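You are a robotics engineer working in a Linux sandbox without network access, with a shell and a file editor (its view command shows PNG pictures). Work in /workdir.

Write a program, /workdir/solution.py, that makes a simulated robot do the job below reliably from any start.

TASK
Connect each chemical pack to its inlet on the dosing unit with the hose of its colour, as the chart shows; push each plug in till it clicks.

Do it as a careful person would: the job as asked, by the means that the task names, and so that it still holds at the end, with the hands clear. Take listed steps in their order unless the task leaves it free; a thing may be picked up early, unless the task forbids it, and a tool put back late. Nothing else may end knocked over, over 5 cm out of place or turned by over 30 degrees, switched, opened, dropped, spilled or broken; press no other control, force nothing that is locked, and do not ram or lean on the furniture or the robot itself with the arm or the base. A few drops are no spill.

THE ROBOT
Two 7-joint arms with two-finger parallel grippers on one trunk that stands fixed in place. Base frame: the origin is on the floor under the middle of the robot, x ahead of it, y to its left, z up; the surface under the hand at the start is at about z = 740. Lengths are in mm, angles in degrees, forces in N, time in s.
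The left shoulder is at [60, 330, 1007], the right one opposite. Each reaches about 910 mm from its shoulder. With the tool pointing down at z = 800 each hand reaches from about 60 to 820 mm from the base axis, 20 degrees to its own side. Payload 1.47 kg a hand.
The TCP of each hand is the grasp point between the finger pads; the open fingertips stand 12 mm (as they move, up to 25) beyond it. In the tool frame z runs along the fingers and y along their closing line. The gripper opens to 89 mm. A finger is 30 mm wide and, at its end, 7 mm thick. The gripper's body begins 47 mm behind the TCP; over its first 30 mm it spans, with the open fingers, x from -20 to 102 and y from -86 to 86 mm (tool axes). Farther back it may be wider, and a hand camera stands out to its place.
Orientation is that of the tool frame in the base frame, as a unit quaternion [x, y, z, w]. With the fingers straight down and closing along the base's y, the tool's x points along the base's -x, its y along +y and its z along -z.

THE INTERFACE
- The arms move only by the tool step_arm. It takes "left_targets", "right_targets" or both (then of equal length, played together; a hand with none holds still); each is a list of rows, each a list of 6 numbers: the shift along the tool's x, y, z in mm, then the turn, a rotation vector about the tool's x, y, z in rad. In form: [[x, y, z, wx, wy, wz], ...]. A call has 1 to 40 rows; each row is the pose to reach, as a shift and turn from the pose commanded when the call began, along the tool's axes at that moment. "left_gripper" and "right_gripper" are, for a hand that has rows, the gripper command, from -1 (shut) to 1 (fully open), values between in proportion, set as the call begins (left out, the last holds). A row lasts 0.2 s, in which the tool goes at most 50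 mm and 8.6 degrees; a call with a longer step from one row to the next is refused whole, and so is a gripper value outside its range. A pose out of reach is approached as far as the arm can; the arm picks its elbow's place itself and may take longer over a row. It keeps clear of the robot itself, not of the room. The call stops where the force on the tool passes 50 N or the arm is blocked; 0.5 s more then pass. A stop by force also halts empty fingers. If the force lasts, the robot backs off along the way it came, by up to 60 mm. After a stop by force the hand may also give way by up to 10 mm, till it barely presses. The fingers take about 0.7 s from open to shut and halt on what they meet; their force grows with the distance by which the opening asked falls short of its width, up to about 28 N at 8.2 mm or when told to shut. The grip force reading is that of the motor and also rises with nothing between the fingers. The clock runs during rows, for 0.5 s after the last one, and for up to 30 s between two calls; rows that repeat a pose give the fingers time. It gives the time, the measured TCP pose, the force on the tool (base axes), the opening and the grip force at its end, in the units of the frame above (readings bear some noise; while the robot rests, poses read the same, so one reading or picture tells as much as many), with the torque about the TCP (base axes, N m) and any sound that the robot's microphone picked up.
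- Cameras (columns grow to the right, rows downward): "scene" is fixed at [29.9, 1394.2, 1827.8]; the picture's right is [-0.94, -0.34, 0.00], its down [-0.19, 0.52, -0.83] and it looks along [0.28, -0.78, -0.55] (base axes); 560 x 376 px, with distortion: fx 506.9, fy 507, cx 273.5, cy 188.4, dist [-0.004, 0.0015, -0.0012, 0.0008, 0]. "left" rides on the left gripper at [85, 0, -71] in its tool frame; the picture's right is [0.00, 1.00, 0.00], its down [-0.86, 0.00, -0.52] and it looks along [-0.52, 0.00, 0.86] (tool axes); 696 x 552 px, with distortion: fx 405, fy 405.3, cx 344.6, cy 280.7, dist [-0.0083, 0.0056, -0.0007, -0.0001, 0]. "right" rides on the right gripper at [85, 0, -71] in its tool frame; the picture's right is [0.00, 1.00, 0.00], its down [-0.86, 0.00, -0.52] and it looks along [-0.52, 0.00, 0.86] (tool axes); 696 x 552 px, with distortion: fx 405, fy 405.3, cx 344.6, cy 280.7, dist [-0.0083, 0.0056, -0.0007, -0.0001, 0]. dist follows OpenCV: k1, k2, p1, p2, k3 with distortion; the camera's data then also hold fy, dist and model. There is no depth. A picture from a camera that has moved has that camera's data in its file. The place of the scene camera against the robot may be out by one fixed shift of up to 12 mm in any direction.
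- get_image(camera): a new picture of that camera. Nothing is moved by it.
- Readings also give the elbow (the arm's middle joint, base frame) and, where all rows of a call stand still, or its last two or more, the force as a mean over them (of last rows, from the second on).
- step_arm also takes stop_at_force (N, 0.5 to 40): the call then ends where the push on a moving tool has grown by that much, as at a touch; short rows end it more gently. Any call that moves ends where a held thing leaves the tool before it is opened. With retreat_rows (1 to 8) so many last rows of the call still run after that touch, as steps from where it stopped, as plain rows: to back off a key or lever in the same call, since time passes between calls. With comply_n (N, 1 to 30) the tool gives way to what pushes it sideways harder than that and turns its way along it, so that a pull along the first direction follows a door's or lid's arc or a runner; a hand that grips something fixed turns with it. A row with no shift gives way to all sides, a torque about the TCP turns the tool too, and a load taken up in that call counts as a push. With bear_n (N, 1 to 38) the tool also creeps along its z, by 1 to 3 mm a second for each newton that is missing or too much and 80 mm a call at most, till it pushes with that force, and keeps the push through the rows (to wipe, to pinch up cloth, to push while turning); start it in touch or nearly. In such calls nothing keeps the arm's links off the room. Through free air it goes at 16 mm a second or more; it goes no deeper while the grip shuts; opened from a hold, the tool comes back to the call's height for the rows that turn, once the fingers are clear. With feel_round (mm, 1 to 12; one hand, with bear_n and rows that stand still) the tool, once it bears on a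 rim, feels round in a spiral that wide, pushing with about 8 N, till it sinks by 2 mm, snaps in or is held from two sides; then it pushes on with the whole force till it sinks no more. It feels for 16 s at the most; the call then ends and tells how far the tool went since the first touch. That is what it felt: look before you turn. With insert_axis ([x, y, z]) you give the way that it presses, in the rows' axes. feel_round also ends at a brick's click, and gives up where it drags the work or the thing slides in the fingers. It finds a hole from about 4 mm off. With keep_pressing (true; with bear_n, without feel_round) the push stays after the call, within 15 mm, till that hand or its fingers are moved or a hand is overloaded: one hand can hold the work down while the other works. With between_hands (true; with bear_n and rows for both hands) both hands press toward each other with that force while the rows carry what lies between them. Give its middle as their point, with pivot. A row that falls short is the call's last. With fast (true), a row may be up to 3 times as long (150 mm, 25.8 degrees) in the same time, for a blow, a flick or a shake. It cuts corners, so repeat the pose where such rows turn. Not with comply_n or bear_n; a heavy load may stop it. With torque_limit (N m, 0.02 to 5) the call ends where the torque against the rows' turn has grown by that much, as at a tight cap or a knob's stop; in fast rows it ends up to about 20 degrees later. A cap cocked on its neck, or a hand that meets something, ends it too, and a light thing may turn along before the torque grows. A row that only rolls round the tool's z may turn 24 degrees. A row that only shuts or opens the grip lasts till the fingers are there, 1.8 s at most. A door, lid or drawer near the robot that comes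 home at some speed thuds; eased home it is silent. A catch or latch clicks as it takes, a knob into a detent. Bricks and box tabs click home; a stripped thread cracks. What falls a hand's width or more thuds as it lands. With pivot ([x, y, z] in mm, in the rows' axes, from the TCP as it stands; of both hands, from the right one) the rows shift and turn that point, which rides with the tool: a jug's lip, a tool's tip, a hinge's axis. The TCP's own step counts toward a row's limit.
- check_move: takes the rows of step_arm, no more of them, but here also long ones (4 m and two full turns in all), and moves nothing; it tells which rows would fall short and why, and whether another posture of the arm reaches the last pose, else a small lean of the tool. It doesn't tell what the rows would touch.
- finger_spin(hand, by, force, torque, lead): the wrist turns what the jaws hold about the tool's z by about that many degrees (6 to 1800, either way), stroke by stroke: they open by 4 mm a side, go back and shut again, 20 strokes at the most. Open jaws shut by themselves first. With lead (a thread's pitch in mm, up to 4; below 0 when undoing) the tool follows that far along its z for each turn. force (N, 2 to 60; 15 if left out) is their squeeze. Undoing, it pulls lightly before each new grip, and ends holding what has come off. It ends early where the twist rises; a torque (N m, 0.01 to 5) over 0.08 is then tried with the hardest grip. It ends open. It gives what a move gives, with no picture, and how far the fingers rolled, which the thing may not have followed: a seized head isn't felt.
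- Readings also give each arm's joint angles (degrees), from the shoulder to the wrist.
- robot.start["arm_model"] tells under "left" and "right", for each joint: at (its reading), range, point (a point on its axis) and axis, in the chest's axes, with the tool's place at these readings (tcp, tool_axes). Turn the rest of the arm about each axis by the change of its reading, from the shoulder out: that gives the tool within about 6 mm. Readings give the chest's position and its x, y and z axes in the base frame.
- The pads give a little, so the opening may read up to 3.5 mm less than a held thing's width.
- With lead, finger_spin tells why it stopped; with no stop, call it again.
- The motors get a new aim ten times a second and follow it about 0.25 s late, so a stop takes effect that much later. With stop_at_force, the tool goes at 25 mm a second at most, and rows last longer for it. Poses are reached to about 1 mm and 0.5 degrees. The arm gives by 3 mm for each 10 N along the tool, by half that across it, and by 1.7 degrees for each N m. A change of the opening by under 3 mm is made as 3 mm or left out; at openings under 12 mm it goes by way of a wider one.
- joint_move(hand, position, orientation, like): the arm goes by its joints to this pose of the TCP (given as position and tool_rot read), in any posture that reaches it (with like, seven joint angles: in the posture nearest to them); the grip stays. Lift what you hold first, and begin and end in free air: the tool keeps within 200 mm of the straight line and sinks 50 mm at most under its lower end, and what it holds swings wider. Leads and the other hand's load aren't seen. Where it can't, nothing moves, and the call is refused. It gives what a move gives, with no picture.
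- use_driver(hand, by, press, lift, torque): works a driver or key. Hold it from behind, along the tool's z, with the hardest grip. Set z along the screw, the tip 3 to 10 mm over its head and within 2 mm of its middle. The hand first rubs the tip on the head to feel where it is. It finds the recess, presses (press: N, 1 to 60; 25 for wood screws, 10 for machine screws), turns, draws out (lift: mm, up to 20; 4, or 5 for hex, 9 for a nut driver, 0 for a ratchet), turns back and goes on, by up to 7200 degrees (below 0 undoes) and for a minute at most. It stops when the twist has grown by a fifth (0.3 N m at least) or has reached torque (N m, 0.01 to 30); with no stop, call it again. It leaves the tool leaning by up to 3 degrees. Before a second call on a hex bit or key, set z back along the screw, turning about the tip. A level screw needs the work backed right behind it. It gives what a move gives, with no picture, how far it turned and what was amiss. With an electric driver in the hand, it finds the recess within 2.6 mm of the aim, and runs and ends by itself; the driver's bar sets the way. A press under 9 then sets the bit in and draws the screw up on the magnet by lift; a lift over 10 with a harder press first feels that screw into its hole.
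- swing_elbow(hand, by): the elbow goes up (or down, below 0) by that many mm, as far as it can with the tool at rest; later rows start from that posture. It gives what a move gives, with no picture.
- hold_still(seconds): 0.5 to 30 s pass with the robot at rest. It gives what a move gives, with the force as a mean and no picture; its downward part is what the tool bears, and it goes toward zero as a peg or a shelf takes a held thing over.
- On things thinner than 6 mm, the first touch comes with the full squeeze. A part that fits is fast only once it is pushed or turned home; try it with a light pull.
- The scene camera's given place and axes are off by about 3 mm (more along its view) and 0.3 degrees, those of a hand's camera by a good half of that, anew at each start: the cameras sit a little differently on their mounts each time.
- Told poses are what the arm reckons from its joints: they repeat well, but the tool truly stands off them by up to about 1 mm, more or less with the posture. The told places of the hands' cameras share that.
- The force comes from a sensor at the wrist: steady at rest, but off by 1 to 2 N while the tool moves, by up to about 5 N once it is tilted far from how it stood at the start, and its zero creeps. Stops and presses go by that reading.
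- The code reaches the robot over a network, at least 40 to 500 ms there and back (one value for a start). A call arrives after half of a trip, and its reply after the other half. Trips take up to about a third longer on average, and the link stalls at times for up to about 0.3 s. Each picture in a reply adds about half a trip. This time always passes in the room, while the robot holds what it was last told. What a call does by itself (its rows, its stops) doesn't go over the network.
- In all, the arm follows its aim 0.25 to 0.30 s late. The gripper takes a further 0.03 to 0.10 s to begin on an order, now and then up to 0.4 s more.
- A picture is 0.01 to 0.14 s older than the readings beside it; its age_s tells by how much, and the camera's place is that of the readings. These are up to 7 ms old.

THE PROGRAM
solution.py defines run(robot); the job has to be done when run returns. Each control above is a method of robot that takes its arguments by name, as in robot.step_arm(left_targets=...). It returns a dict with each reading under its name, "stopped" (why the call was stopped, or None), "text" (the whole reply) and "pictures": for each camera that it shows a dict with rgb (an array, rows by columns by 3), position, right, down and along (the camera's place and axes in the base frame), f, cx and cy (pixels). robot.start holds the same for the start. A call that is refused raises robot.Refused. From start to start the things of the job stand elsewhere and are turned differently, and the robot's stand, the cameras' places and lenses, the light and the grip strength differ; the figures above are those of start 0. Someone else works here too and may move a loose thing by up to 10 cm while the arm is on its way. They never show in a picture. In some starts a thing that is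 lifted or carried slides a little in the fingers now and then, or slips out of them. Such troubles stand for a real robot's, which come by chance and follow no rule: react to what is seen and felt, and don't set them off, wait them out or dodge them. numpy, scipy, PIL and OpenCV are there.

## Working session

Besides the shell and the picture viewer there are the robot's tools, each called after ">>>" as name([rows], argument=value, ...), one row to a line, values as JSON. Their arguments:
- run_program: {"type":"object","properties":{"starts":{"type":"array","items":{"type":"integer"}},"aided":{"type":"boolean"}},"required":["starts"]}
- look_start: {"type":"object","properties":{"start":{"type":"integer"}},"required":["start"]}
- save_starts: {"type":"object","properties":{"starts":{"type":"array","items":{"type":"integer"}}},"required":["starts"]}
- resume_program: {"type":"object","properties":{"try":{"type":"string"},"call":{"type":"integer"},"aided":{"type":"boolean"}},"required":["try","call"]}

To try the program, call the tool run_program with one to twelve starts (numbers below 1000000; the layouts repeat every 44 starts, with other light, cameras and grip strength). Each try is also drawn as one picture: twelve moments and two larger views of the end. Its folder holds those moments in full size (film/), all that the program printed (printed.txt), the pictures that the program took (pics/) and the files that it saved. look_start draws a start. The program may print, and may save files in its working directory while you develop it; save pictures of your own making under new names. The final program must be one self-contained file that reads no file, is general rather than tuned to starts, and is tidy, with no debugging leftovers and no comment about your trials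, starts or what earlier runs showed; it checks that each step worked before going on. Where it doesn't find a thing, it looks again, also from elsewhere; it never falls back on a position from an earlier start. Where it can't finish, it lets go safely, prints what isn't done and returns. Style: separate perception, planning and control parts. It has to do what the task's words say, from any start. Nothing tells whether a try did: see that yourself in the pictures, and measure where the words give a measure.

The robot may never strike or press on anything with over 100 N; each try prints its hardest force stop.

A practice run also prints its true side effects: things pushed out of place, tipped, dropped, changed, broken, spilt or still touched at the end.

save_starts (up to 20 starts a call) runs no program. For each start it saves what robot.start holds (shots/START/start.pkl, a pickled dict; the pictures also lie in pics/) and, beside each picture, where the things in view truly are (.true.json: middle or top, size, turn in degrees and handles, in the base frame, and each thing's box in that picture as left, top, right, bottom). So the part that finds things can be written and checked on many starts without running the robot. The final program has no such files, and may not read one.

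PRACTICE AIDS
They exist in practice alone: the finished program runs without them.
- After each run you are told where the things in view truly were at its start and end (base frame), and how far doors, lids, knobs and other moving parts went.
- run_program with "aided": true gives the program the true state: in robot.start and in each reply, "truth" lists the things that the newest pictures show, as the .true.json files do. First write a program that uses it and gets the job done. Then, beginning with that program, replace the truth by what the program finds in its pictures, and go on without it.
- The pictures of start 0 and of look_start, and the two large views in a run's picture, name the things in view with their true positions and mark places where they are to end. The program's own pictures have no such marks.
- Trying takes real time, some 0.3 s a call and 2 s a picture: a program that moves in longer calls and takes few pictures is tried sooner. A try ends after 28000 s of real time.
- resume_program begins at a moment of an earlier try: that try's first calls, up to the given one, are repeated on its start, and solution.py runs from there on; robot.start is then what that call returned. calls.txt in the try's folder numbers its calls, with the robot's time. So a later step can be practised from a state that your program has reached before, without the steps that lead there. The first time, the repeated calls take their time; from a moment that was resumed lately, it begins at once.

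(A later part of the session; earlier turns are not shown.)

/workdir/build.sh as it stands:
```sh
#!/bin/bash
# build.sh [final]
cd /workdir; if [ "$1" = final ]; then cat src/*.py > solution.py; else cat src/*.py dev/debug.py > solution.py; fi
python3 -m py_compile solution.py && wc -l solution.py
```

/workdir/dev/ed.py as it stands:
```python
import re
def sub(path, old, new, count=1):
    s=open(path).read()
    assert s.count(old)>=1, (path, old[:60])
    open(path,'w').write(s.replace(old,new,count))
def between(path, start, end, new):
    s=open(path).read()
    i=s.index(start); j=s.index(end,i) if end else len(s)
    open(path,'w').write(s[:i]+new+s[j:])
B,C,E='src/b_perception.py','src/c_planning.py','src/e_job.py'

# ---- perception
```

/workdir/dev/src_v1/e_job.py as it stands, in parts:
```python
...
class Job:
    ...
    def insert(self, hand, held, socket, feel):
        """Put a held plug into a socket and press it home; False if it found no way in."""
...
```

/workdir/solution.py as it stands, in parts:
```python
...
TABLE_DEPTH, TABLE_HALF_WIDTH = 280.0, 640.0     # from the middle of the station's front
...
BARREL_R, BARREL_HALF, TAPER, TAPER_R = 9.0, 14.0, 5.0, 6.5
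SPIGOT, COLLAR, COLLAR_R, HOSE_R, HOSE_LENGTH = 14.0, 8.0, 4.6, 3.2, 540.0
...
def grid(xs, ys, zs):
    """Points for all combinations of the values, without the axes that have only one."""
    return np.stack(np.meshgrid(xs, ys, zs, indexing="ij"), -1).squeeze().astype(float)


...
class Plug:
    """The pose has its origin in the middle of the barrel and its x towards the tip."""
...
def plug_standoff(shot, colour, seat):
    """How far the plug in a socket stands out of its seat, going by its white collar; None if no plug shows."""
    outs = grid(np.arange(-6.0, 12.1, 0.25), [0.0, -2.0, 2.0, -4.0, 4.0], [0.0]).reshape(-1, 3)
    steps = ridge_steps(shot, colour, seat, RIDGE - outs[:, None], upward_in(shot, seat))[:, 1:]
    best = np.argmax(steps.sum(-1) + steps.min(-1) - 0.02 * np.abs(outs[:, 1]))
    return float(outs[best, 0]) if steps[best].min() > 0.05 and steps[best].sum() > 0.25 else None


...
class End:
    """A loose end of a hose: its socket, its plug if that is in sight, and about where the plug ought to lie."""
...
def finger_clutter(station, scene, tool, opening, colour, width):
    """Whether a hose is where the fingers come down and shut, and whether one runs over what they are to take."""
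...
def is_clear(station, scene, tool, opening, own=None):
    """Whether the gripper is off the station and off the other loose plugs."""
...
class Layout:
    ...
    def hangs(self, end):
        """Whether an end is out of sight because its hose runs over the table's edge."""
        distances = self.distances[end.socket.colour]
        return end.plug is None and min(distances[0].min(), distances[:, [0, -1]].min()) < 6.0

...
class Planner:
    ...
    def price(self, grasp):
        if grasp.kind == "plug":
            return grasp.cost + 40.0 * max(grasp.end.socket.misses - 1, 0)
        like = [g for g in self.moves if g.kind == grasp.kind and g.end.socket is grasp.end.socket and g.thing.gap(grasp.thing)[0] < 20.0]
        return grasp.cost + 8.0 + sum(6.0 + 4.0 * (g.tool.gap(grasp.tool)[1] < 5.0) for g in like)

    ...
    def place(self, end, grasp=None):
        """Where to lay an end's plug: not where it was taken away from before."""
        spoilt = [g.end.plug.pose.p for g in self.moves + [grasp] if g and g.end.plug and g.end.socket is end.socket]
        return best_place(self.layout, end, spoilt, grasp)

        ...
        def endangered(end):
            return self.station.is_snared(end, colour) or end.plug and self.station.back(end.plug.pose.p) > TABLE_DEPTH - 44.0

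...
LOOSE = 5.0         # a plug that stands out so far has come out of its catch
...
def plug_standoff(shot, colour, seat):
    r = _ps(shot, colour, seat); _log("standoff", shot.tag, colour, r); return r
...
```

```bash
cd /workdir && sed -n '331,620p' src/b_perception.py
```

```text
@dataclass
class Plug:
    """The pose has its origin in the middle of the barrel and its x towards the tip."""
    colour: str
    pose: Pose
    quality: float


def plug_outline(shot, pose):
    """Points of a plug where its colour ends in a picture, and the outward normals there."""
    pixels, size = shot.project(pose.apply(BARREL)), shot.pixel_size(pose.p)
    hull = cv2.convexHull(pixels.astype(np.float32), returnPoints=False).ravel()
    points, normals = [], []
    for i, j in zip(hull, np.roll(hull, -1)):
        side = pixels[j] - pixels[i]
        count = int(round(np.linalg.norm(side) * size / 1.5))
        if count:
            normal = unit([side[1], -side[0]])
            points.extend(BARREL[i] + np.outer((np.arange(count) + 0.5) / count, BARREL[j] - BARREL[i]))
            normals.extend([normal * np.sign(normal @ (pixels[i] - pixels.mean(0)))] * count)
    eye = unit(pose.local(shot.camera.p))
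    if eye[0] < -0.3:
        foot = np.array([-BARREL_HALF, 0.0, 0.0])
        arc = foot + COLLAR_R * RING[::2][RING[::2] @ unit(eye * [0, 1, 1]) > 0.45]
        points.extend(arc)
        normals.extend(unit(shot.project(pose.apply(foot)) - shot.project(pose.apply(arc))))
    return np.array(points).reshape(-1, 3), np.array(normals).reshape(-1, 2)


def fit_plug(shots, colour, guess, spread, reaches=(4.0, 2.5, 1.5, 1.0)):
    """Fit the barrel's outline to pictures; the quality is the share of it that is borne out.

    The seventh unknown is by how many pixels the colour fades out short of the true edge.
    """
    shots = [shot for shot in shots if shot.pixel_size(guess.p) > 0.1]
    change, quality = np.zeros(7), 0.0

    def posed(change):
        return guess @ Pose(change[:3], axis_frame(change[5], change[4], change[3]))

    for reach in reaches if shots else ():
        pose, edges = posed(change), []
        for shot in shots:
            points, normals = plug_outline(shot, pose)
            if len(points):
                pixels, size = shot.project(pose.apply(points)), shot.pixel_size(pose.p)
                offsets, strength = find_edges(shot.colours[colour], pixels, normals, max(reach / size, 1.5))
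                edges.append((shot, points, normals, pixels + offsets[:, None] * normals, strength > 0.2, size))
        if not edges:
            break
        clear = np.concatenate([edge[4] for edge in edges])

        def misses(change):
            pose = posed(change)
            return np.concatenate([(((shot.project(pose.apply(points)) - found) * normals).sum(1) - change[6]) * size
                                   for shot, points, normals, found, _, size in edges])

        def costs(change):
            m = misses(change) * clear / (0.3 * reach)
            return np.r_[0.6 * reach * np.sign(m) * np.sqrt(np.log1p(m * m)), change[:6] / spread, change[6] - 0.4]

        change = least_squares(costs, change, max_nfev=12).x
        slack = 0.5 + 0.6 * max(edge[5] for edge in edges)
        quality = float(np.mean(clear & (np.abs(misses(change)) < slack)))
    return Plug(colour, posed(change), quality)


def lying_plug(shots, plug):
    """A plug on the table from two near views: flat on it, unless they clearly show that it rests on something."""
    free = fit_plug(shots, plug.colour, plug.pose, ON_THE_TABLE)
    along = free.pose.R[:, 0]
    if abs(pitch_of(along)) > 4.0 or free.pose.p[2] > TABLE + BARREL_R + 2.0:
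        return free
    flat = Pose(np.r_[free.pose.p[:2], TABLE + BARREL_R], axis_frame(heading(along)))
    return fit_plug(shots, plug.colour, flat, ROUGHLY_FLAT, reaches=(1.5, 1.0))


# Seen from behind, the colour along the top of a plug ends at the barrel's front, begins at the
# collar's foot and ends at the hose.
RIDGE = np.array([[BARREL_HALF, 0.0, BARREL_R - 0.4], [-BARREL_HALF, 0.0, COLLAR_R], [-BARREL_HALF - COLLAR, 0.0, HOSE_R - 1.0]])
RIDGE_STEPS = np.array([-1.0, 1.0, -1.0])


def ridge_steps(shot, colour, pose, points, across):
    """How sharply the colour changes at ridge points of a plug, in the way that it should there."""
    def strength(offset):
        return np.mean([shot.sample(shot.colours[colour], pose.apply(points + offset * across + [0.0, y, 0.0]))
                        for y in (-1.5, -0.5, 0.5, 1.5)], axis=0)

    return RIDGE_STEPS * np.nan_to_num(sum(strength(d) - strength(-d) for d in (0.25, 0.7))) / 2


def upward_in(shot, pose):
    """The direction, in a plug's frame, that runs towards its front in a picture taken from behind it."""
    upward = np.cross([0.0, 1.0, 0.0], unit(pose.local(shot.camera.p) * [1, 0, 1]))
    return upward * np.sign(upward[2])


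def held_plug(shot, colour, guess):
    """The pose of a plug between the pads, where it can only have slid and pitched; or None."""
    upward = upward_in(shot, guess)
    shifts, pitches = np.arange(-10.0, 10.1, 0.2), np.arange(-20.0, 20.1, 0.5)
    points = np.array([RIDGE @ axis_frame(0.0, pitch).T for pitch in pitches]) + shifts[:, None, None, None] * upward
    steps = ridge_steps(shot, colour, guess, points, upward)
    scores = steps.sum(-1) + steps.min(-1) - 0.002 * shifts[:, None] ** 2 - 0.0005 * pitches ** 2
    i, j = np.unravel_index(np.argmax(scores), scores.shape)
    if steps[i, j].min() < 0.05 or steps[i, j].sum() < 0.6:
        return None
    return guess.slid(shifts[i] * upward).turned(0.0, pitches[j])


def plug_standoff(shot, colour, seat):
    """How far the plug in a socket stands out of its seat, going by its white collar; None if no plug shows."""
    outs = grid(np.arange(-6.0, 12.1, 0.25), [0.0, -2.0, 2.0, -4.0, 4.0], [0.0]).reshape(-1, 3)
    steps = ridge_steps(shot, colour, seat, RIDGE - outs[:, None], upward_in(shot, seat))[:, 1:]
    best = np.argmax(steps.sum(-1) + steps.min(-1) - 0.02 * np.abs(outs[:, 1]))
    return float(outs[best, 0]) if steps[best].min() > 0.05 and steps[best].sum() > 0.25 else None


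def is_bare(shot, colour, seat, radius):
    """Whether a socket is in plain view, with nothing of its colour before it."""
    barrel = seat.apply(grid([-10.0, -7.0], [-4.0, 0.0, 4.0], [0.0]))
    return not shows([shot], barrel, [colour]).any() and find_socket(shot, seat.slid([BARREL_HALF, 0.0, 0.0]), radius, 6.0) is not None


# Places round a plug, in its own frame, that show its colour (weight above 0) or do not.
PLUG_PATTERN = np.array(
    [(x, y, 1 / 28) for x in np.linspace(-10, 12, 7) for y in (-7.0, -2.5, 2.5, 7.0)]
    + [(x, y, -1 / 24) for x in np.linspace(-12, 12, 6) for y in (-13.0, 13.0)]
    + [(x, y, -1 / 12) for x in (-19.5, 19.5) for y in (-7.0, 0.0, 7.0)]
    + [(x, y, -np.sign(x) / 40) for x in (-31.0, -27.0, 27.0, 31.0) for y in (-1.5, 1.5)])


def find_plugs(shot, frame, xs, ys, colours=COLOURS):
    """The plugs that lie within a stretch of a frame on the table; xs and ys are 1 mm apart."""
    pixels = shot.project(frame.apply(grid(xs, ys, [BARREL_R])))
    maps = {name: np.nan_to_num(sample(strength, pixels)) for name, strength in shot.colours.items()}
    covered = np.max(list(maps.values()), axis=0) > 0.5
    disc = cv2.getStructuringElement(cv2.MORPH_ELLIPSE, (17, 17)).astype(np.float32)
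    yaws = np.arange(0.0, 360.0, 7.5)
    patterns = np.array([PLUG_PATTERN[:, :2] @ turn(UP, yaw)[:2, :2].T for yaw in yaws])
    nudges = grid(np.arange(-8.0, 8.1, 2.0), np.arange(-8.0, 8.1, 2.0), [0.0]).reshape(-1, 3)[:, :2]
    plugs = []
    for colour in colours:
        own = np.clip(2.0 * maps[colour] - 0.5, 0.0, 1.0)
        maybe = np.where(covered, np.maximum(own, 0.5), own).astype(np.float32)
        thick, surely = (cv2.filter2D(m, -1, disc / disc.sum()) for m in (maybe, own))
        thick = cv2.GaussianBlur(thick, (0, 0), 2.0)
        for peak in np.argwhere((thick == ndimage.maximum_filter(thick, 21)) & (thick > 0.62) & (surely > 0.45)):
            cells = peak + nudges[:, None, None] + patterns
            scores = np.nan_to_num(sample(maybe, cells[..., ::-1]), nan=0.3) @ PLUG_PATTERN[:, 2]
            n, k = np.unravel_index(np.argmax(scores), scores.shape)
            if scores[n, k] > 0.45:
                place = np.r_[peak + nudges[n] + [xs[0], ys[0]], BARREL_R]
                plugs.append(fit_plug([shot], colour, frame @ Pose(place, axis_frame(yaws[k])), ROUGHLY_FLAT))
    return [plug for plug in plugs if plug.quality > 0.45]


def distinct(plugs):
    """One plug for each that was seen more than once, the best seen first."""
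    kept = []
    for plug in sorted(plugs, key=lambda p: -p.quality):
        if all(k.colour != plug.colour or np.linalg.norm(k.pose.p - plug.pose.p) > 25.0 for k in kept):
            kept.append(plug)
    return kept


def shows(shots, points, colours=COLOURS):
    """Whether each point has one of the colours in every picture that takes it in."""
    pixels = [shot.project(points) for shot in shots]
    present = np.zeros(np.shape(points)[:-1], bool)
    for colour in colours:
        values = np.array([sample(shot.colours[colour], uv) for shot, uv in zip(shots, pixels)])
        present |= (values > 0.45).any(0) & ~(values <= 0.45).any(0)
    return present


def hose_stretches(shot, frame, xs, ys, colour):
    """Poses along the straight, single stretches of a hose on the table, with x along the hose."""
    strength = np.nan_to_num(shot.sample(shot.colours[colour], frame.apply(grid(xs, ys, [HOSE_R]))))
    smooth = cv2.GaussianBlur(strength, (0, 0), 2.5)
    gx, gy = np.gradient(smooth)
    xx, xy, yy = (cv2.GaussianBlur(a * b, (0, 0), 7.0) for a, b in ((gx, gx), (gx, gy), (gy, gy)))
    straight = np.hypot(xx - yy, 2 * xy) > 0.85 * (xx + yy)
    thin = cv2.blur(strength, (19, 19)) < 0.52
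    stretches = []
    for i, j in np.argwhere((smooth > 0.5) & (smooth >= ndimage.maximum_filter(smooth, 3) - 0.03) & straight & thin):
        place = frame.apply([xs[i], ys[j], HOSE_R])
        if all(np.linalg.norm(place - other.p) > 10.0 for other in stretches):
            across = 0.5 * np.degrees(np.arctan2(2 * xy[i, j], xx[i, j] - yy[i, j]))
            stretches.append(Pose(place, frame.R @ axis_frame(across + 90.0)))
    return stretches


def table_span(frame, middle, half_depth=400.0, half_width=400.0):
    """A stretch of the table round a point, as the frame and the xs and ys in it."""
    x, y, _ = frame.local(middle)
    xs = np.arange(max(x - half_depth, -TABLE_DEPTH - 60.0), min(x + half_depth, 0.0))
    return frame, xs, np.arange(y - half_width, y + half_width)


@dataclass
class Scene:
    """The loose plugs, and the pictures of the table in which they were found."""
    plugs: list
    shots: list

    def strength(self, points, colour):
        """How fully each point has the colour in the picture that was taken from nearest to it."""
        values = np.array([shot.sample(shot.colours[colour], points) for shot in self.shots])
        distances = np.array([np.linalg.norm(points - shot.camera.p, axis=-1) for shot in self.shots])
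        nearest = np.where(np.isnan(values), np.inf, distances).argmin(0)
        return np.nan_to_num(np.take_along_axis(values, nearest[None], 0)[0])


# --------------------------------------------------------------------------- how the hoses lie

@dataclass
class Course:
    """A loose hose that runs along the table: its x in the station's frame, for ys that rise by 1 mm."""
    xs: np.ndarray
    ys: np.ndarray

    def at(self, ys):
        """NaN beyond its ends."""
        return np.interp(ys, self.ys, self.xs, left=np.nan, right=np.nan)


@dataclass
class Crossing:
    top: str
    under: str
    y: float


def hose_course(scene, frame, colour):
    """The course of a hose, bridged where others hide it; None unless it runs along the table."""
    xs, ys = np.arange(-TABLE_DEPTH, 0.0), np.arange(-TABLE_HALF_WIDTH, TABLE_HALF_WIDTH)
    strength = ndimage.gaussian_filter(scene.strength(frame.apply(grid(xs, ys, [1.5 * HOSE_R])), colour), (2.2, 1.0))
    seen = ndimage.binary_opening(strength.max(0) > 0.38, np.ones(7))
    plugs = [frame.local(plug.pose.p)[1] for plug in scene.plugs if plug.colour == colour]
    if len(plugs) == 2:
        seen &= (ys > min(plugs) - BARREL_HALF) & (ys < max(plugs) + BARREL_HALF)
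    if seen.sum() < 200:
        return None
    span = np.arange(ys[seen][0], ys[seen][-1] + 1)
    return Course(ndimage.median_filter(np.interp(span, ys[seen], xs[strength.argmax(0)][seen]), 15, mode="nearest"), span)


class Tangle:
    """The courses of the wholly loose hoses, and which lies on which where they cross."""

    def __init__(self, scene, frame, colours):
        self.courses = {colour: course for colour in colours if (course := hose_course(scene, frame, colour))}
        self.crossings = []
        for pair in itertools.combinations(self.courses, 2):
            first, second = (self.courses[colour] for colour in pair)
            offsets = np.nan_to_num(first.xs - second.at(first.ys))
            apart = np.flatnonzero(np.abs(offsets) > 2.5)
            for before, after in zip(apart, apart[1:]):
                if offsets[before] * offsets[after] < 0:
                    ys = np.arange(first.ys[before] - 4.0, first.ys[after] + 5.0)
                    top, under = sorted(pair, key=lambda colour: -self.bareness(scene, frame, colour, ys))
                    self.crossings.append(Crossing(top, under, float(ys.mean())))

    def bareness(self, scene, frame, colour, ys):
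        """How much of a stretch of a hose is in view."""
        points = frame.apply(np.c_[self.courses[colour].at(ys), ys, np.full(len(ys), 2.3 * HOSE_R)])
        points = points[np.isfinite(points[:, 0])]
        return sum(np.nansum(shot.sample(shot.colours[colour], points)) for shot in scene.shots) / max(len(points), 1)

    def lying_on(self, colour):
        return {crossing.top for crossing in self.crossings if crossing.under == colour}

    def above(self, colour):
        """The hoses that lie on a hose, and those that lie on them."""
        found = self.lying_on(colour)
        for _ in COLOURS:
            found = found.union(*map(self.lying_on, found))
        return found

    def met(self, colour, side):
        """The crossings of a hose, in turn from its left (side 1) or its right end."""
        return sorted((c for c in self.crossings if colour in (c.top, c.under)), key=lambda c: -side * c.y)
```

```bash
cd /workdir && sed -n '264,632p;682,730p' src/c_planning.py
```

```text
def tethered(station, grasp, tool):
    """The tool pose, drawn in towards the hose's other end if that is plugged and the hose would not reach."""
    mate = station.mate(grasp.end.socket)
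    span = (tool @ grasp.tool.inverse() @ grasp.thing).p - mate.seat.p
    reach = 0.9 * (PLUGS_APART - grasp.beyond) - 35.0
    return tool if mate.state == "empty" else tool.shifted(min(reach - np.linalg.norm(span), 0.0) * unit(span))


def plugging_tool(plug_pose):
    """The tool pose that holds a barrel deep between the pads and leaves its front free."""
    axes = tool_axes(0.0, PLUGGING_TILT)
    front, rear = axes @ [-PAD_HALF, 0.0, FINGER_END], axes @ [PAD_HALF, 0.0, FINGER_END]
    return level(plug_pose) @ Pose(np.array([BARREL_HALF - FINGER_SETBACK - front[0], 0.0, 1.0 - BARREL_R - rear[2]]), axes)


def pinching_tool(thing, opening, roll, floor):
    """Fingers square across a thing, reaching as far past its axis as stays over the floor; and how far that is."""
    tool = thing @ Pose(np.zeros(3), tool_axes(0.0, 0.0, roll))
    tool = tool.slid([0.0, 0.0, 7.0 - FINGER_END])
    short = max(floor - lowest_point(tool, opening), 0.0) / -tool.R[2, 2]
    return tool.slid([0.0, 0.0, -short]), 7.0 - short


def finger_clutter(station, scene, tool, opening, colour, width):
    """Whether a hose is where the fingers come down and shut, and whether one runs over what they are to take."""
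    xs, ys = np.arange(-PAD_HALF, PAD_HALF + 1, 2.0), np.arange(width / 2 + 1.5, opening / 2 + PAD_THICK + 1.0, 1.5)
    soles = grid(xs, np.r_[ys, -ys], [FINGER_END]).reshape(-1, 3)
    beside, soles = np.abs(soles[:, 1]) > width / 2 + 5.0, tool.apply(soles)
    in_the_way = np.zeros(len(soles), bool)
    for name in COLOURS:
        points = station.on_hose(name, soles)
        in_the_way |= shows(scene.shots, points, [name]) & (soles[:, 2] < points[:, 2] + HOSE_R) & (beside | (name != colour))
    between = tool.apply(grid(xs, np.arange(-width / 2, width / 2, 2.0), [FINGER_END]).reshape(-1, 3))
    between[:, 2] = TABLE + width
    return in_the_way.sum() > 2, shows(scene.shots, between, [name for name in COLOURS if name != colour]).sum() > 4


def is_clear(station, scene, tool, opening, own=None):
    """Whether the gripper is off the station and off the other loose plugs."""
    ys = opening / 2 + np.linspace(0.0, PAD_THICK, 3)
    ends = grid(np.linspace(-PAD_HALF, PAD_HALF, 7), np.r_[ys, -ys], FINGER_END - np.linspace(0.0, 18.0, 4)).reshape(-1, 3)
    points = tool.apply(np.vstack([gripper_points(opening), ends]))
    return station.clearance(tool, opening) > 2.0 and all(
        box_distance(plug.pose.local(points), PLUG_BOXES) > 1.5 for plug in scene.plugs if plug is not own)


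def plugging_grasps(station, scene, end):
    """The grasp that is fit to push an end's plug home, if there is room for it."""
    hand, opening, tool = station.hand_for(end.socket), 2 * BARREL_R + 6.0, plugging_tool(end.plug.pose)
    sunk = max(0.7 - lowest_point(tool, opening), 0.0)
    tool = tool.shifted(sunk * UP)
    grasp = Grasp("plug", hand, end, end.plug.pose, tool, opening, strain(hand, tool))
    fits = (sunk < 2.0 and is_clear(station, scene, tool, opening, end.plug) and station.clearance(grasp.hover, opening) > 2.0
            and not any(finger_clutter(station, scene, tool, opening, end.plug.colour, grasp.width)))
    return [grasp] if fits else []


def shifting_grasps(station, scene, end):
    """The ways to pinch a plug's barrel, leaning away from what is near it."""
    grasps, opening, thing = [], 2 * BARREL_R + 5.0, level(end.plug.pose)
    for along in (0.0, 9.0, -9.0):
        for flip, roll, floor in itertools.product((0.0, 180.0), (0, 10, -10, 18, -18, 25, -25, 31, -31), (0.6, 2 * HOSE_R + 0.8)):
            tool, depth = pinching_tool(thing.slid([along, 0.0, 0.0]).turned(flip), opening, roll, floor)
            if depth > -1.0 and is_clear(station, scene, tool, opening, end.plug):
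                lying, over = finger_clutter(station, scene, tool, opening, end.plug.colour, 2 * BARREL_R)
                cost = (7.0 - depth) / 3.0 + abs(roll) / 20.0 + flip / 90.0 + abs(along) / 4.0 + 40.0 * lying + 25.0 * over
                grasps += [Grasp("shift", hand, end, thing, tool, opening, cost) for hand in HANDS]
        if any(grasp.cost < 5.0 for grasp in grasps):
            break
    for grasp in grasps:
        grasp.cost += grasp.strain_to(end.rest)
    return grasps


def dragging_grasps(station, scene, end, stretches):
    """The ways to pinch a hose; the stretches lead towards the end, each with the length from it to the plug's middle."""
    grasps, opening = [], 2 * HOSE_R + 12.0
    for stretch, beyond in sorted(stretches, key=lambda s: s[1]):
        if beyond < 45.0 or station.back(stretch.p) > TABLE_DEPTH + 8.0 or len(grasps) > 40:
            continue
        for flip, roll in itertools.product((0.0, 180.0), (0, 7, -7)):
            tool, _ = pinching_tool(stretch.turned(flip), opening, roll, 0.4)
            if is_clear(station, scene, tool, opening) and not any(finger_clutter(station, scene, tool, opening, end.socket.colour, 2 * HOSE_R)):
                cost = 12.0 + beyond / 30.0 + abs(roll) / 4.0 + max(station.back(stretch.p) + 22.0 - TABLE_DEPTH, 0.0) / 4.0
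                grasps += [Grasp("drag", hand, end, stretch, tool, opening, cost, beyond) for hand in HANDS]
    for grasp in grasps:
        grasp.cost += grasp.strain_to(end.rest)
    return grasps


def leading(stretch, direction):
    """The stretch, turned about if it leads against the direction."""
    return stretch if stretch.R[:, 0] @ direction > 0 else stretch.turned(180.0)


# --------------------------------------------------------------------------- where plugs are laid

def laid_out(station, socket, mate_plug=None):
    """Where a plug lies when its hose runs along the table from its other end."""
    side = station.side(socket)
    y = station.y(mate_plug) + side * 0.93 * PLUGS_APART if mate_plug else station.y(station.mate(socket)) + side * 0.78 * PLUGS_APART
    y = np.clip(y, 90.0 - TABLE_HALF_WIDTH, TABLE_HALF_WIDTH - 90.0)
    return station.frame @ Pose(np.array([-130.0, y, BARREL_R]), axis_frame(side * 85.0))


def easy_yaw(hand, pose):
    """The heading nearest to that of a pose at which this hand takes a plug with ease."""
    return HANDS[hand] * np.clip(HANDS[hand] * wrist_yaw(hand, heading(pose.R[:, 0])), 15.0, 120.0)


def loose_ends(station, scene, colour):
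    """The ends of a hose that are not plugged yet, left to right.

    A plug that is snared in a connected hose's loop is to be drawn out of it by the other end, if there is room.
    """
    sockets = station.free_sockets(colour)
    plugs = sorted((p for p in scene.plugs if p.colour == colour), key=station.y, reverse=True)
    if len(plugs) < len(sockets):
        plugs = plugs + [None, None] if not plugs or plugs[0].pose.R[1, 0] > 0 else [None] + plugs
    ends = []
    for socket, plug in zip(sockets, plugs):
        mate = next((p for p in plugs if p is not None and p is not plug), None)
        if plug is None or mate is not None and abs(station.y(plug) - station.y(mate)) < HANDS_APART:
            rest = laid_out(station, socket, mate)
        else:
            rest = Pose(np.r_[plug.pose.p[:2], TABLE + BARREL_R], axis_frame(easy_yaw(station.hand_for(socket), plug.pose)))
        ends.append(End(socket, plug, rest))
    for end, other in itertools.permutations(ends, 2):
        legs = [s for s in station.sockets if not station.free_sockets(s.colour) and station.is_snared(other, s.colour)]
        side = station.side(end.socket)
        out = max([side * station.y(s) + PLUGS_APART + 25.0 for s in legs], default=np.inf)
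        if out < TABLE_HALF_WIDTH - 70.0:
            end.rest = Pose(station.frame.apply([-np.clip(station.back(other.plug.pose.p), 90.0, 160.0), side * out, BARREL_R]), end.rest.R)
    return ends


class Layout:
    """The table as it was seen from above: the loose ends, how the hoses cross, and the room between them."""

    def __init__(self, station, scene):
        self.station, self.scene = station, scene
        self.tangle = Tangle(scene, station.frame, [c for c in COLOURS if len(station.free_sockets(c)) == 2])
        self.hoses = [ends for colour in COLOURS if (ends := loose_ends(station, scene, colour))]
        table = station.frame.apply(grid(np.arange(-TABLE_DEPTH, 0.0, 2.0), np.arange(-TABLE_HALF_WIDTH, TABLE_HALF_WIDTH, 2.0), [0.0]))
        self.distances = {}
        for colour in COLOURS:
            taken = scene.strength(station.on_hose(colour, table), colour) > 0.45
            self.distances[colour] = 2.0 * ndimage.distance_transform_edt(~taken) if taken.any() else np.full(taken.shape, 99.0)

    def room(self, points, colours):
        """How far points of the station's frame are, seen from above, from the hoses of these colours."""
        size = np.array([TABLE_HALF_WIDTH, TABLE_DEPTH / 2])
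        cells = np.clip((points[..., 1::-1] + [TABLE_HALF_WIDTH, TABLE_DEPTH]) / 2.0, 0.0, size - 1.0)
        return np.min([np.full(cells.shape[:-1], 99.0)] + [sample(self.distances[colour], cells) for colour in colours], axis=0)

    def crowding(self, colour, middles, along):
        """How much the other hoses would hinder taking a plug at each of these places."""
        room = self.room(middles[:, None] + np.outer([-18.0, 0.0, 18.0], along), set(COLOURS) - {colour}).min(1)
        return (np.maximum(34.0 - room, 0.0) / 4.0) ** 2

    def hangs(self, end):
        """Whether an end is out of sight because its hose runs over the table's edge."""
        distances = self.distances[end.socket.colour]
        return end.plug is None and min(distances[0].min(), distances[:, [0, -1]].min()) < 6.0

    def knots(self, end):
        """The hoses that an end has to be lifted over, as its hose lies both on and under them."""
        colour, outermost = end.socket.colour, {}
        for crossing in self.tangle.met(colour, self.station.side(end.socket)):
            outermost.setdefault(crossing.under if crossing.top == colour else crossing.top, crossing)
        return {other for other, crossing in outermost.items() if crossing.top == colour and other in self.tangle.above(colour)}

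    def is_in_the_way(self, end):
        """Whether an end's plug lies close to one that has to be lifted out of a knot."""
        return any(other is not end and end.plug and other.plug and self.knots(other) and other.plug.pose.gap(end.plug.pose)[0] < 50.0
                   for ends in self.hoses for other in ends)


@dataclass
class Place:
    """Where to lay a plug, how high to lift it on the way, and whether that takes a knot out."""
    pose: Pose
    cost: float
    lift: float
    unties: bool


def moved_hose(points, grasp, beyond, middles, yaw):
    """Where a hose lies once its plug was laid at each of the middles; all in the station's frame.

    The points lead from its other plug to the one that is moved. Near the grasp the hose
    goes with the hand, and farther off it only slides along.
    """
    far = np.linalg.norm(points - grasp.p, axis=1)
    points, far = points[:far.argmin() + 1], far[:far.argmin() + 1]
    axes = axis_frame(yaw)
    grips = middles - beyond * axes[:, 0]
    carried = grips[:, None] + grasp.local(points) @ axes.T
    slides = np.linalg.norm(grips - points[0], axis=1) - far[0]
    slid = points + slides[:, None, None] * unit(grasp.p - points[0] + 1e-3)
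    lag = np.interp(far, [0.0, 70.0, 260.0, 340.0], [0.0, 0.1, 0.9, 1.0]) * np.clip((far[0] - 120.0) / 200.0, 0.0, 1.0)
    outer = np.linspace(grips, middles + BARREL_HALF * axes[:, 0], 2 + int(beyond / 12.0), axis=1)
    return np.concatenate([carried + lag[:, None] * (slid - carried), outer], axis=1)


def outer_offsets(hoses, course):
    """How far beside a course each hose, given by points, is at the first and at the last point along it."""
    offsets = np.nan_to_num(hoses[..., 0] - course.at(hoses[..., 1]))
    return [np.take_along_axis(o, (o != 0).argmax(-1)[..., None], -1)[..., 0] for o in (offsets, offsets[..., ::-1])]


def upheaval(layout, grasp, middles, yaw):
    """What a move to each of the middles does to the rest: its cost, whether it crosses a hose, and whether it unties one."""
    station, tangle, end, colour = layout.station, layout.tangle, grasp.end, grasp.end.socket.colour
    costs, crosses, unties = np.zeros(len(middles)), np.zeros(len(middles), bool), np.zeros(len(middles), bool)
    if colour not in tangle.courses:
        return costs, crosses, unties
    course, side = tangle.courses[colour], station.side(end.socket)
    before = np.c_[course.xs, course.ys, np.full(len(course.xs), BARREL_R)][::int(side)]
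    before = before[np.linspace(0, len(before) - 1, 48).astype(int)]
    after = moved_hose(before, level(station.frame.inverse() @ grasp.thing), grasp.beyond, middles, yaw)
    pinned = any(c.under == colour and side * (c.y - station.frame.local(grasp.thing.p)[1]) > 0 for c in tangle.crossings)
    costs += 12.0 * pinned
    for other in set(tangle.courses) - {colour}:
        (tail, head), (tails, heads) = (outer_offsets(points, tangle.courses[other]) for points in (before, after))
        lifted, knotted = head * heads < 0, other in tangle.above(colour)
        if not next((c.top == colour for c in tangle.met(colour, side) if other in (c.top, c.under)), False):
            costs += lifted * (80.0 if knotted else 3.0)
        elif knotted and not pinned and grasp.beyond < 130.0:
            unties |= lifted & (np.abs(heads) > 25.0)
        costs += 12.0 * (tail * tails < 0)
        crosses |= lifted
    costs -= 30.0 * unties
    for plug in (p for p in layout.scene.plugs if p.colour != colour):
        near = [np.linalg.norm(points - station.frame.local(plug.pose.p), axis=-1).min(-1) for points in (before, after)]
        costs += np.interp(near[1], [14.0, 32.0], [7.0, 0.0]) - np.interp(near[0], [14.0, 32.0], [7.0, 0.0])
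    tails, tail = after[:, 1], before[1]
    costs += np.minimum(layout.crowding(colour, tails, unit(before[2] - before[0])), 5.0) + np.linalg.norm(tails - tail, axis=1) / 40.0
    for snare in station.snares(station.mate(end.socket)):
        costs += (4.0 if station.free_sockets(snare) else 25.0) * (station.in_loop(snare, station.frame.apply(tails)) > -25.0)
    costs += np.maximum(min(tail[0], 45.0 - TABLE_DEPTH) - tails[:, 0], 0.0) / 1.5 + np.maximum(tails[:, 0] - max(tail[0], -80.0), 0.0) / 4.0
    costs += np.maximum(min(before[:, 0].min(), 35.0 - TABLE_DEPTH) - after[..., 0].min(1), 0.0) / 3.0
    costs += np.maximum(np.abs(tails[:, 1]) - max(abs(tail[1]), TABLE_HALF_WIDTH - 90.0), 0.0) / 2.0
    return costs, crosses, unties


def can_lay(station, grasp, pose):
    """Whether the hand can lay a plug at a pose, and neither stretches nor kinks a hose whose other end is plugged."""
    tool, mate = grasp.tool_for(pose), station.mate(grasp.end.socket)
    aside = station.side(grasp.end.socket) * mate.pose.local(tool.p)[1]
    cramped = mate.state != "empty" and aside < min(0.4 * (PLUGS_APART - grasp.beyond), 150.0)
    return (not cramped and grasp.strain_to(pose) < 15.0 and station.clearance(tool, 24) > 5.0
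            and tethered(station, grasp, tool).gap(tool)[0] < 1.0)


def moving_stops(station, grasp, place):
    """The tool poses by which an end is moved: straight up, to its full height, and over the place.

    A hose that hangs from its socket over the table's edge is hauled up close to that socket.
    """
    mate = station.mate(grasp.end.socket)
    up, over = grasp.tool.slid([0.0, 0.0, -28.0]), grasp.tool_for(place.pose).shifted(place.lift * UP)
    raised = up.towards(over, min(grasp.beyond / 900.0, 0.4))
    if grasp.end.plug is None and mate.state != "empty":
        raised = Pose(mate.pose.apply([-100.0, 0.0, 0.0]), raised.R)
    raised = Pose(np.r_[raised.p[:2], max(over.p[2], up.p[2])], up.R)
    return [up] + [station.backed_off(tethered(station, grasp, tool), 18, 2.0) for tool in (raised, over)]


def best_place(layout, end, spoilt, grasp=None):
    """Where an end's plug can best lie to be taken for plugging; None if there is no room.

    That is away from other hoses and from the spoilt spots, and the way there does not lead over a connected hose.
    """
    station, colour, hand = layout.station, end.socket.colour, layout.station.hand_for(end.socket)
    near = station.frame.inverse() @ end.rest
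    ys = near.p[1] + np.r_[-260.0:-160.0:20.0, -160.0:160.0:8.0, 160.0:261.0:20.0]
    middles = grid(np.arange((98.0 if layout.hangs(end) else 50.0) - TABLE_DEPTH, -70.0, 8.0), ys[np.abs(ys) < TABLE_HALF_WIDTH - 60.0], [BARREL_R]).reshape(-1, 3)
    if station.mate(end.socket).state != "empty":
        middles = middles[np.linalg.norm(middles - station.frame.local(station.mate(end.socket).pose.p), axis=1) < 0.85 * PLUGS_APART]
    fixed = np.linalg.norm(middles - near.p, axis=1) / 20.0 + np.maximum(85.0 - TABLE_DEPTH - middles[:, 0], 0.0) / 10.0
    for spot in spoilt:
        fixed += 10.0 * (np.linalg.norm(middles - station.frame.local(spot), axis=1) < 32.0)
    for snare in station.snares(end.socket):
        if station.free_sockets(snare) or station.mate(end.socket).state == "empty" and not station.is_snared(end, snare):
            fixed += 20.0 * (station.in_loop(snare, station.frame.apply(middles)) > -32.0)
    start, beyond = (station.frame.inverse() @ grasp.thing, grasp.beyond) if grasp else (near, 0.0)
    ways = np.linspace(start.p, middles - beyond * near.R[:, 0], 30)
    others = set(COLOURS) - {colour}
    passes = layout.room(ways, others).min(0) < 10.0
    fixed += 12.0 * (layout.room(ways, others - set(layout.tangle.courses)).min(0) < 6.0)
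    yaw, swings = heading(near.R[:, 0]), np.zeros(len(middles))
    if end.plug and end.rest.gap(end.plug.pose)[0] < 30.0:
        yaw, tail = easy_yaw(hand, start), near.p - 0.8 * PLUGS_APART * unit(near.R[:, 0] + [0.0, 2.0 * HANDS[hand], 0.0])
        swings = np.degrees(np.arcsin(np.cross(unit(near.p - tail), unit(middles - tail))[:, 2]))
    options = []
    for change in HANDS[hand] * np.array([15.0, 0.0, -15.0, -30.0, -45.0]):
        axes = axis_frame(yaw + change)
        costs, crosses, unties = upheaval(layout, grasp, middles, yaw + change) if grasp else np.zeros((3, len(middles)))
        costs = costs + fixed + np.abs(change - swings) / 8.0 * (1.0 + beyond / 150.0) + layout.crowding(colour, middles, axes[:, 0])
        lifts = np.maximum(np.select([crosses > 0, passes], [75.0, 45.0], 28.0), beyond * (0.45 if end.plug else 0.7))
        options += zip(costs, middles, [axes] * len(middles), lifts, unties)
    for cost, middle, axes, lift, unties in sorted(options, key=lambda option: option[0])[:1500]:
        pose = station.frame @ Pose(middle, axes)
        tool = plugging_tool(pose)
        if strain(hand, tool) < 3.0 and station.clearance(tool, 2 * BARREL_R + 6.0) > 16.0 and (
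                grasp is None or can_lay(station, grasp, pose)):
            return Place(pose, cost, lift, bool(unties))
    return None


# --------------------------------------------------------------------------- what to do next

def hindrance(layout, first, later):
    """How much it hinders that the hose of the first ends is connected before that of the later ones.

    The first one throws off what lies on it and may brush what lies farther out over the edge; its loop
    covers the later one's plugs or snares them.
    """
    station, colour = layout.station, first[0].socket.colour
    backs = [np.mean([station.back((end.plug.pose if end.plug else end.rest).p) for end in ends]) for ends in (first, later)]
    cost = max(backs[1] - backs[0], 0.0) / 20.0 + 100.0 * (later[0].socket.colour in layout.tangle.lying_on(colour))
    cost += 30.0 * (len(later) < len(first))
    for end in (end for end in later if end.plug):
        inside = station.in_loop(colour, end.plug.pose.p)
        cost += 4.0 * (abs(inside) < 25.0) + 3.0 * (inside > 0.0 > station.in_loop(colour, end.socket.seat.p))
        cost += 8.0 * station.is_snared(end, colour) + max(station.back(end.plug.pose.p) - TABLE_DEPTH + 65.0, 0.0) / 4.0
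    return cost


def costs_of_going_first(layout):
    """For each hose with a loose end, the hindrance of the best order that begins with it."""
    pairs = [[hindrance(layout, first, later) for later in layout.hoses] for first in layout.hoses]
    orders = {order: sum(pairs[i][j] for i, j in itertools.combinations(order, 2)) for order in itertools.permutations(range(len(pairs)))}
    return [min(cost for order, cost in orders.items() if order[0] == i) for i in range(len(pairs))]


def at_the_edge(station, plug):
    return plug is not None and max(station.back(plug.pose.p) + 14.0, station.back(plug.pose.apply(TIP)) + 4.0) > TABLE_DEPTH


def is_astray(station, end):
    """Whether an end has to be moved whatever else is done."""
    if end.plug is None or end.rest.gap(end.plug.pose)[0] > 30.0 or at_the_edge(station, end.plug):
        return True
    tool = plugging_tool(end.plug.pose)
    return strain(station.hand_for(end.socket), tool) > 10.0 or station.clearance(tool, 2 * BARREL_R + 6.0) < 4.0


class Planner:
    """Chooses the grasps of the next step, and does not repeat moves that did not help."""

    def __init__(self, station):
        self.station = station
        self.layout = None
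        self.moves = []
        self.barred = []        # where a hose could not be pinched, since the table last changed

    def price(self, grasp):
        if grasp.kind == "plug":
            return grasp.cost + 40.0 * max(grasp.end.socket.misses - 1, 0)
        like = [g for g in self.moves if g.kind == grasp.kind and g.end.socket is grasp.end.socket and g.thing.gap(grasp.thing)[0] < 20.0]
        return grasp.cost + 8.0 + sum(6.0 + 4.0 * (g.tool.gap(grasp.tool)[1] < 5.0) for g in like)

    def best(self, grasps):
        return min((grasp for grasp in grasps if grasp and np.isfinite(grasp.cost)), key=self.price, default=None)

        cost, grasp = min(moves, key=lambda move: move[0], default=(np.inf, None))
        return grasp if cost < 80.0 else None

    def making_way(self, colour):
        """The move that saves a plug from being snared by this hose or brushed over the edge; None if there is no good one."""
        def endangered(end):
            return self.station.is_snared(end, colour) or end.plug and self.station.back(end.plug.pose.p) > TABLE_DEPTH - 44.0

        for end in (end for ends in self.layout.hoses for end in ends if end.socket.colour != colour and endangered(end)):
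            grasp = self.moving_grasp(end) if sum(g.end.socket is end.socket for g in self.moves) < 5 else None
            place = grasp and self.place(end, grasp)
            if place and not endangered(End(end.socket, Plug(end.plug.colour, place.pose, 1.0), end.rest)) and self.price(grasp) + place.cost < 80.0:
                return grasp
        return None

    def next_grasps(self, scene):
        """One grasp that moves an end, or else the grasps that connect a hose; none if there are none.

        Tidying comes first, as connected hoses would make it harder. A hose that hangs over the
        table's edge and is hard to pull in is taken by its other plug alone, to be laid out anew.
        """
        self.layout = layout = Layout(self.station, scene)
        grasps = {end: self.grasp_for(end) for ends in layout.hoses for end in ends}
        for ends in (ends for ends in layout.hoses if len(ends) == 2):
            for lost, other in (ends, ends[::-1]):
                handy = grasps[lost] and grasps[lost].beyond < 190.0 and self.station.back(grasps[lost].thing.p) < TABLE_DEPTH - 15.0
                if layout.hangs(lost) and not handy and grasps[other] and grasps[other].kind == "plug":
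                    return [grasps[other]]
        if grasp := self.tidying(grasps):
            return [grasp]
        steps = []
        for ends, cost in zip(layout.hoses, costs_of_going_first(layout)):
            found = sorted(((self.move_price(grasps[end]), grasps[end]) for end in ends if grasps[end]), key=lambda pair: pair[0])
            moves = [grasp for _, grasp in found if grasp.kind != "plug"]
            cost += sum(price for price, _ in found) / 2 + 70.0 * (len(found) < len(ends))
            steps += [(cost, moves[:1] or [grasps[end] for end in ends if grasps[end]])] if found else []
        step = min(steps, key=lambda step: step[0], default=(0.0, []))[1]
        grasp = step and step[0].kind == "plug" and self.making_way(step[0].end.socket.colour)
        return [grasp] if grasp else step
```

```bash
cd /workdir && ./build.sh final && python3 - <<'EOF'
import ast,re
s=open('solution.py').read(); t=ast.parse(s)
names=[n.name for n in ast.walk(t) if isinstance(n,(ast.FunctionDef,ast.ClassDef))]
for n in t.body:
    if isinstance(n,ast.Assign):
        for x in ast.walk(n.targets[0]):
            if isinstance(x,ast.Name): names.append(x.id)
    if isinstance(n,(ast.Import,ast.ImportFrom)): names+= [a.asname or a.name for a in n.names]
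print("used once:",[n for n in names if len(re.findall(r'\b'+n+r'\b',s))<2])
print("longest line",max(map(len,s.splitlines())), "over 140:", sum(len(l)>140 for l in s.splitlines()))
print([l for l in s.splitlines() if re.search(r'open\(|imwrite|pickle|truth|DROP|debug|trial|\bstart \d',l)])
EOF
grep -n "print(" solution.py; awk 'length>140{print NR": "$0}' solution.py
```

```text
2182 solution.py
used once: ['__matmul__']
longest line 163 over 140: 5
[]
2163:                print("Trying anew:", trouble)
2175:        print("Stopped:", trouble)
2178:        print("All four hoses are connected; all eight plugs clicked.")
2180:        print("Not done: no hose is connected.")
2182:        print("Not done:", ", ".join(f"the {s.colour} hose at its {s.kind}" for s in job.station.sockets if s.state != "clicked"))
1098:             if is_clear(station, scene, tool, opening) and not any(finger_clutter(station, scene, tool, opening, end.socket.colour, 2 * HOSE_R)):
1256:     costs += np.maximum(min(tail[0], 45.0 - TABLE_DEPTH) - tails[:, 0], 0.0) / 1.5 + np.maximum(tails[:, 0] - max(tail[0], -80.0), 0.0) / 4.0
1293:     middles = grid(np.arange((98.0 if layout.hangs(end) else 50.0) - TABLE_DEPTH, -70.0, 8.0), ys[np.abs(ys) < TABLE_HALF_WIDTH - 60.0], [BARREL_R]).reshape(-1, 3)
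1443:             if place and not endangered(End(end.socket, Plug(end.plug.colour, place.pose, 1.0), end.rest)) and self.price(grasp) + place.cost < 80.0:
2091:                 doubtful += [s for s in group if s.state != "empty" and ((out := plug_standoff(shot, s.colour, s.seat)) is None or out > LOOSE)]
```

```bash
cd /workdir && python3 - <<'EOF'
import sys; sys.path.insert(0,'dev')
from ed import *
sub(C,"""            if is_clear(station, scene, tool, opening) and not any(finger_clutter(station, scene, tool, opening, end.socket.colour, 2 * HOSE_R)):
""","""            if (is_clear(station, scene, tool, opening)
                    and not any(finger_clutter(station, scene, tool, opening, end.socket.colour, 2 * HOSE_R))):
""")
sub(C,"""    costs += np.maximum(min(tail[0], 45.0 - TABLE_DEPTH) - tails[:, 0], 0.0) / 1.5 + np.maximum(tails[:, 0] - max(tail[0], -80.0), 0.0) / 4.0
""","""    costs += np.maximum(min(tail[0], 45.0 - TABLE_DEPTH) - tails[:, 0], 0.0) / 1.5
    costs += np.maximum(tails[:, 0] - max(tail[0], -80.0), 0.0) / 4.0
""")
sub(C,"""    middles = grid(np.arange((98.0 if layout.hangs(end) else 50.0) - TABLE_DEPTH, -70.0, 8.0), ys[np.abs(ys) < TABLE_HALF_WIDTH - 60.0], [BARREL_R]).reshape(-1, 3)
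""","""    xs = np.arange((98.0 if layout.hangs(end) else 50.0) - TABLE_DEPTH, -70.0, 8.0)
    middles = grid(xs, ys[np.abs(ys) < TABLE_HALF_WIDTH - 60.0], [BARREL_R]).reshape(-1, 3)
""")
sub(C,"""            if place and not endangered(End(end.socket, Plug(end.plug.colour, place.pose, 1.0), end.rest)) and self.price(grasp) + place.cost < 80.0:
""","""            moved = place and End(end.socket, Plug(end.plug.colour, place.pose, 1.0), end.rest)
            if moved and not endangered(moved) and self.price(grasp) + place.cost < 80.0:
""")
sub(E,"""                doubtful += [s for s in group if s.state != "empty" and ((out := plug_standoff(shot, s.colour, s.seat)) is None or out > LOOSE)]
""","""                outs = {s: plug_standoff(shot, s.colour, s.seat) for s in group if s.state != "empty"}
                doubtful += [s for s, out in outs.items() if out is None or out > LOOSE]
""")
EOF
./build.sh final; rm -rf dev/src_v10; cp -r src dev/src_v10; md5sum solution.py
```

```text
2187 solution.py
6cbd5856c4dd5be59fd86786c9561f73  solution.py
```

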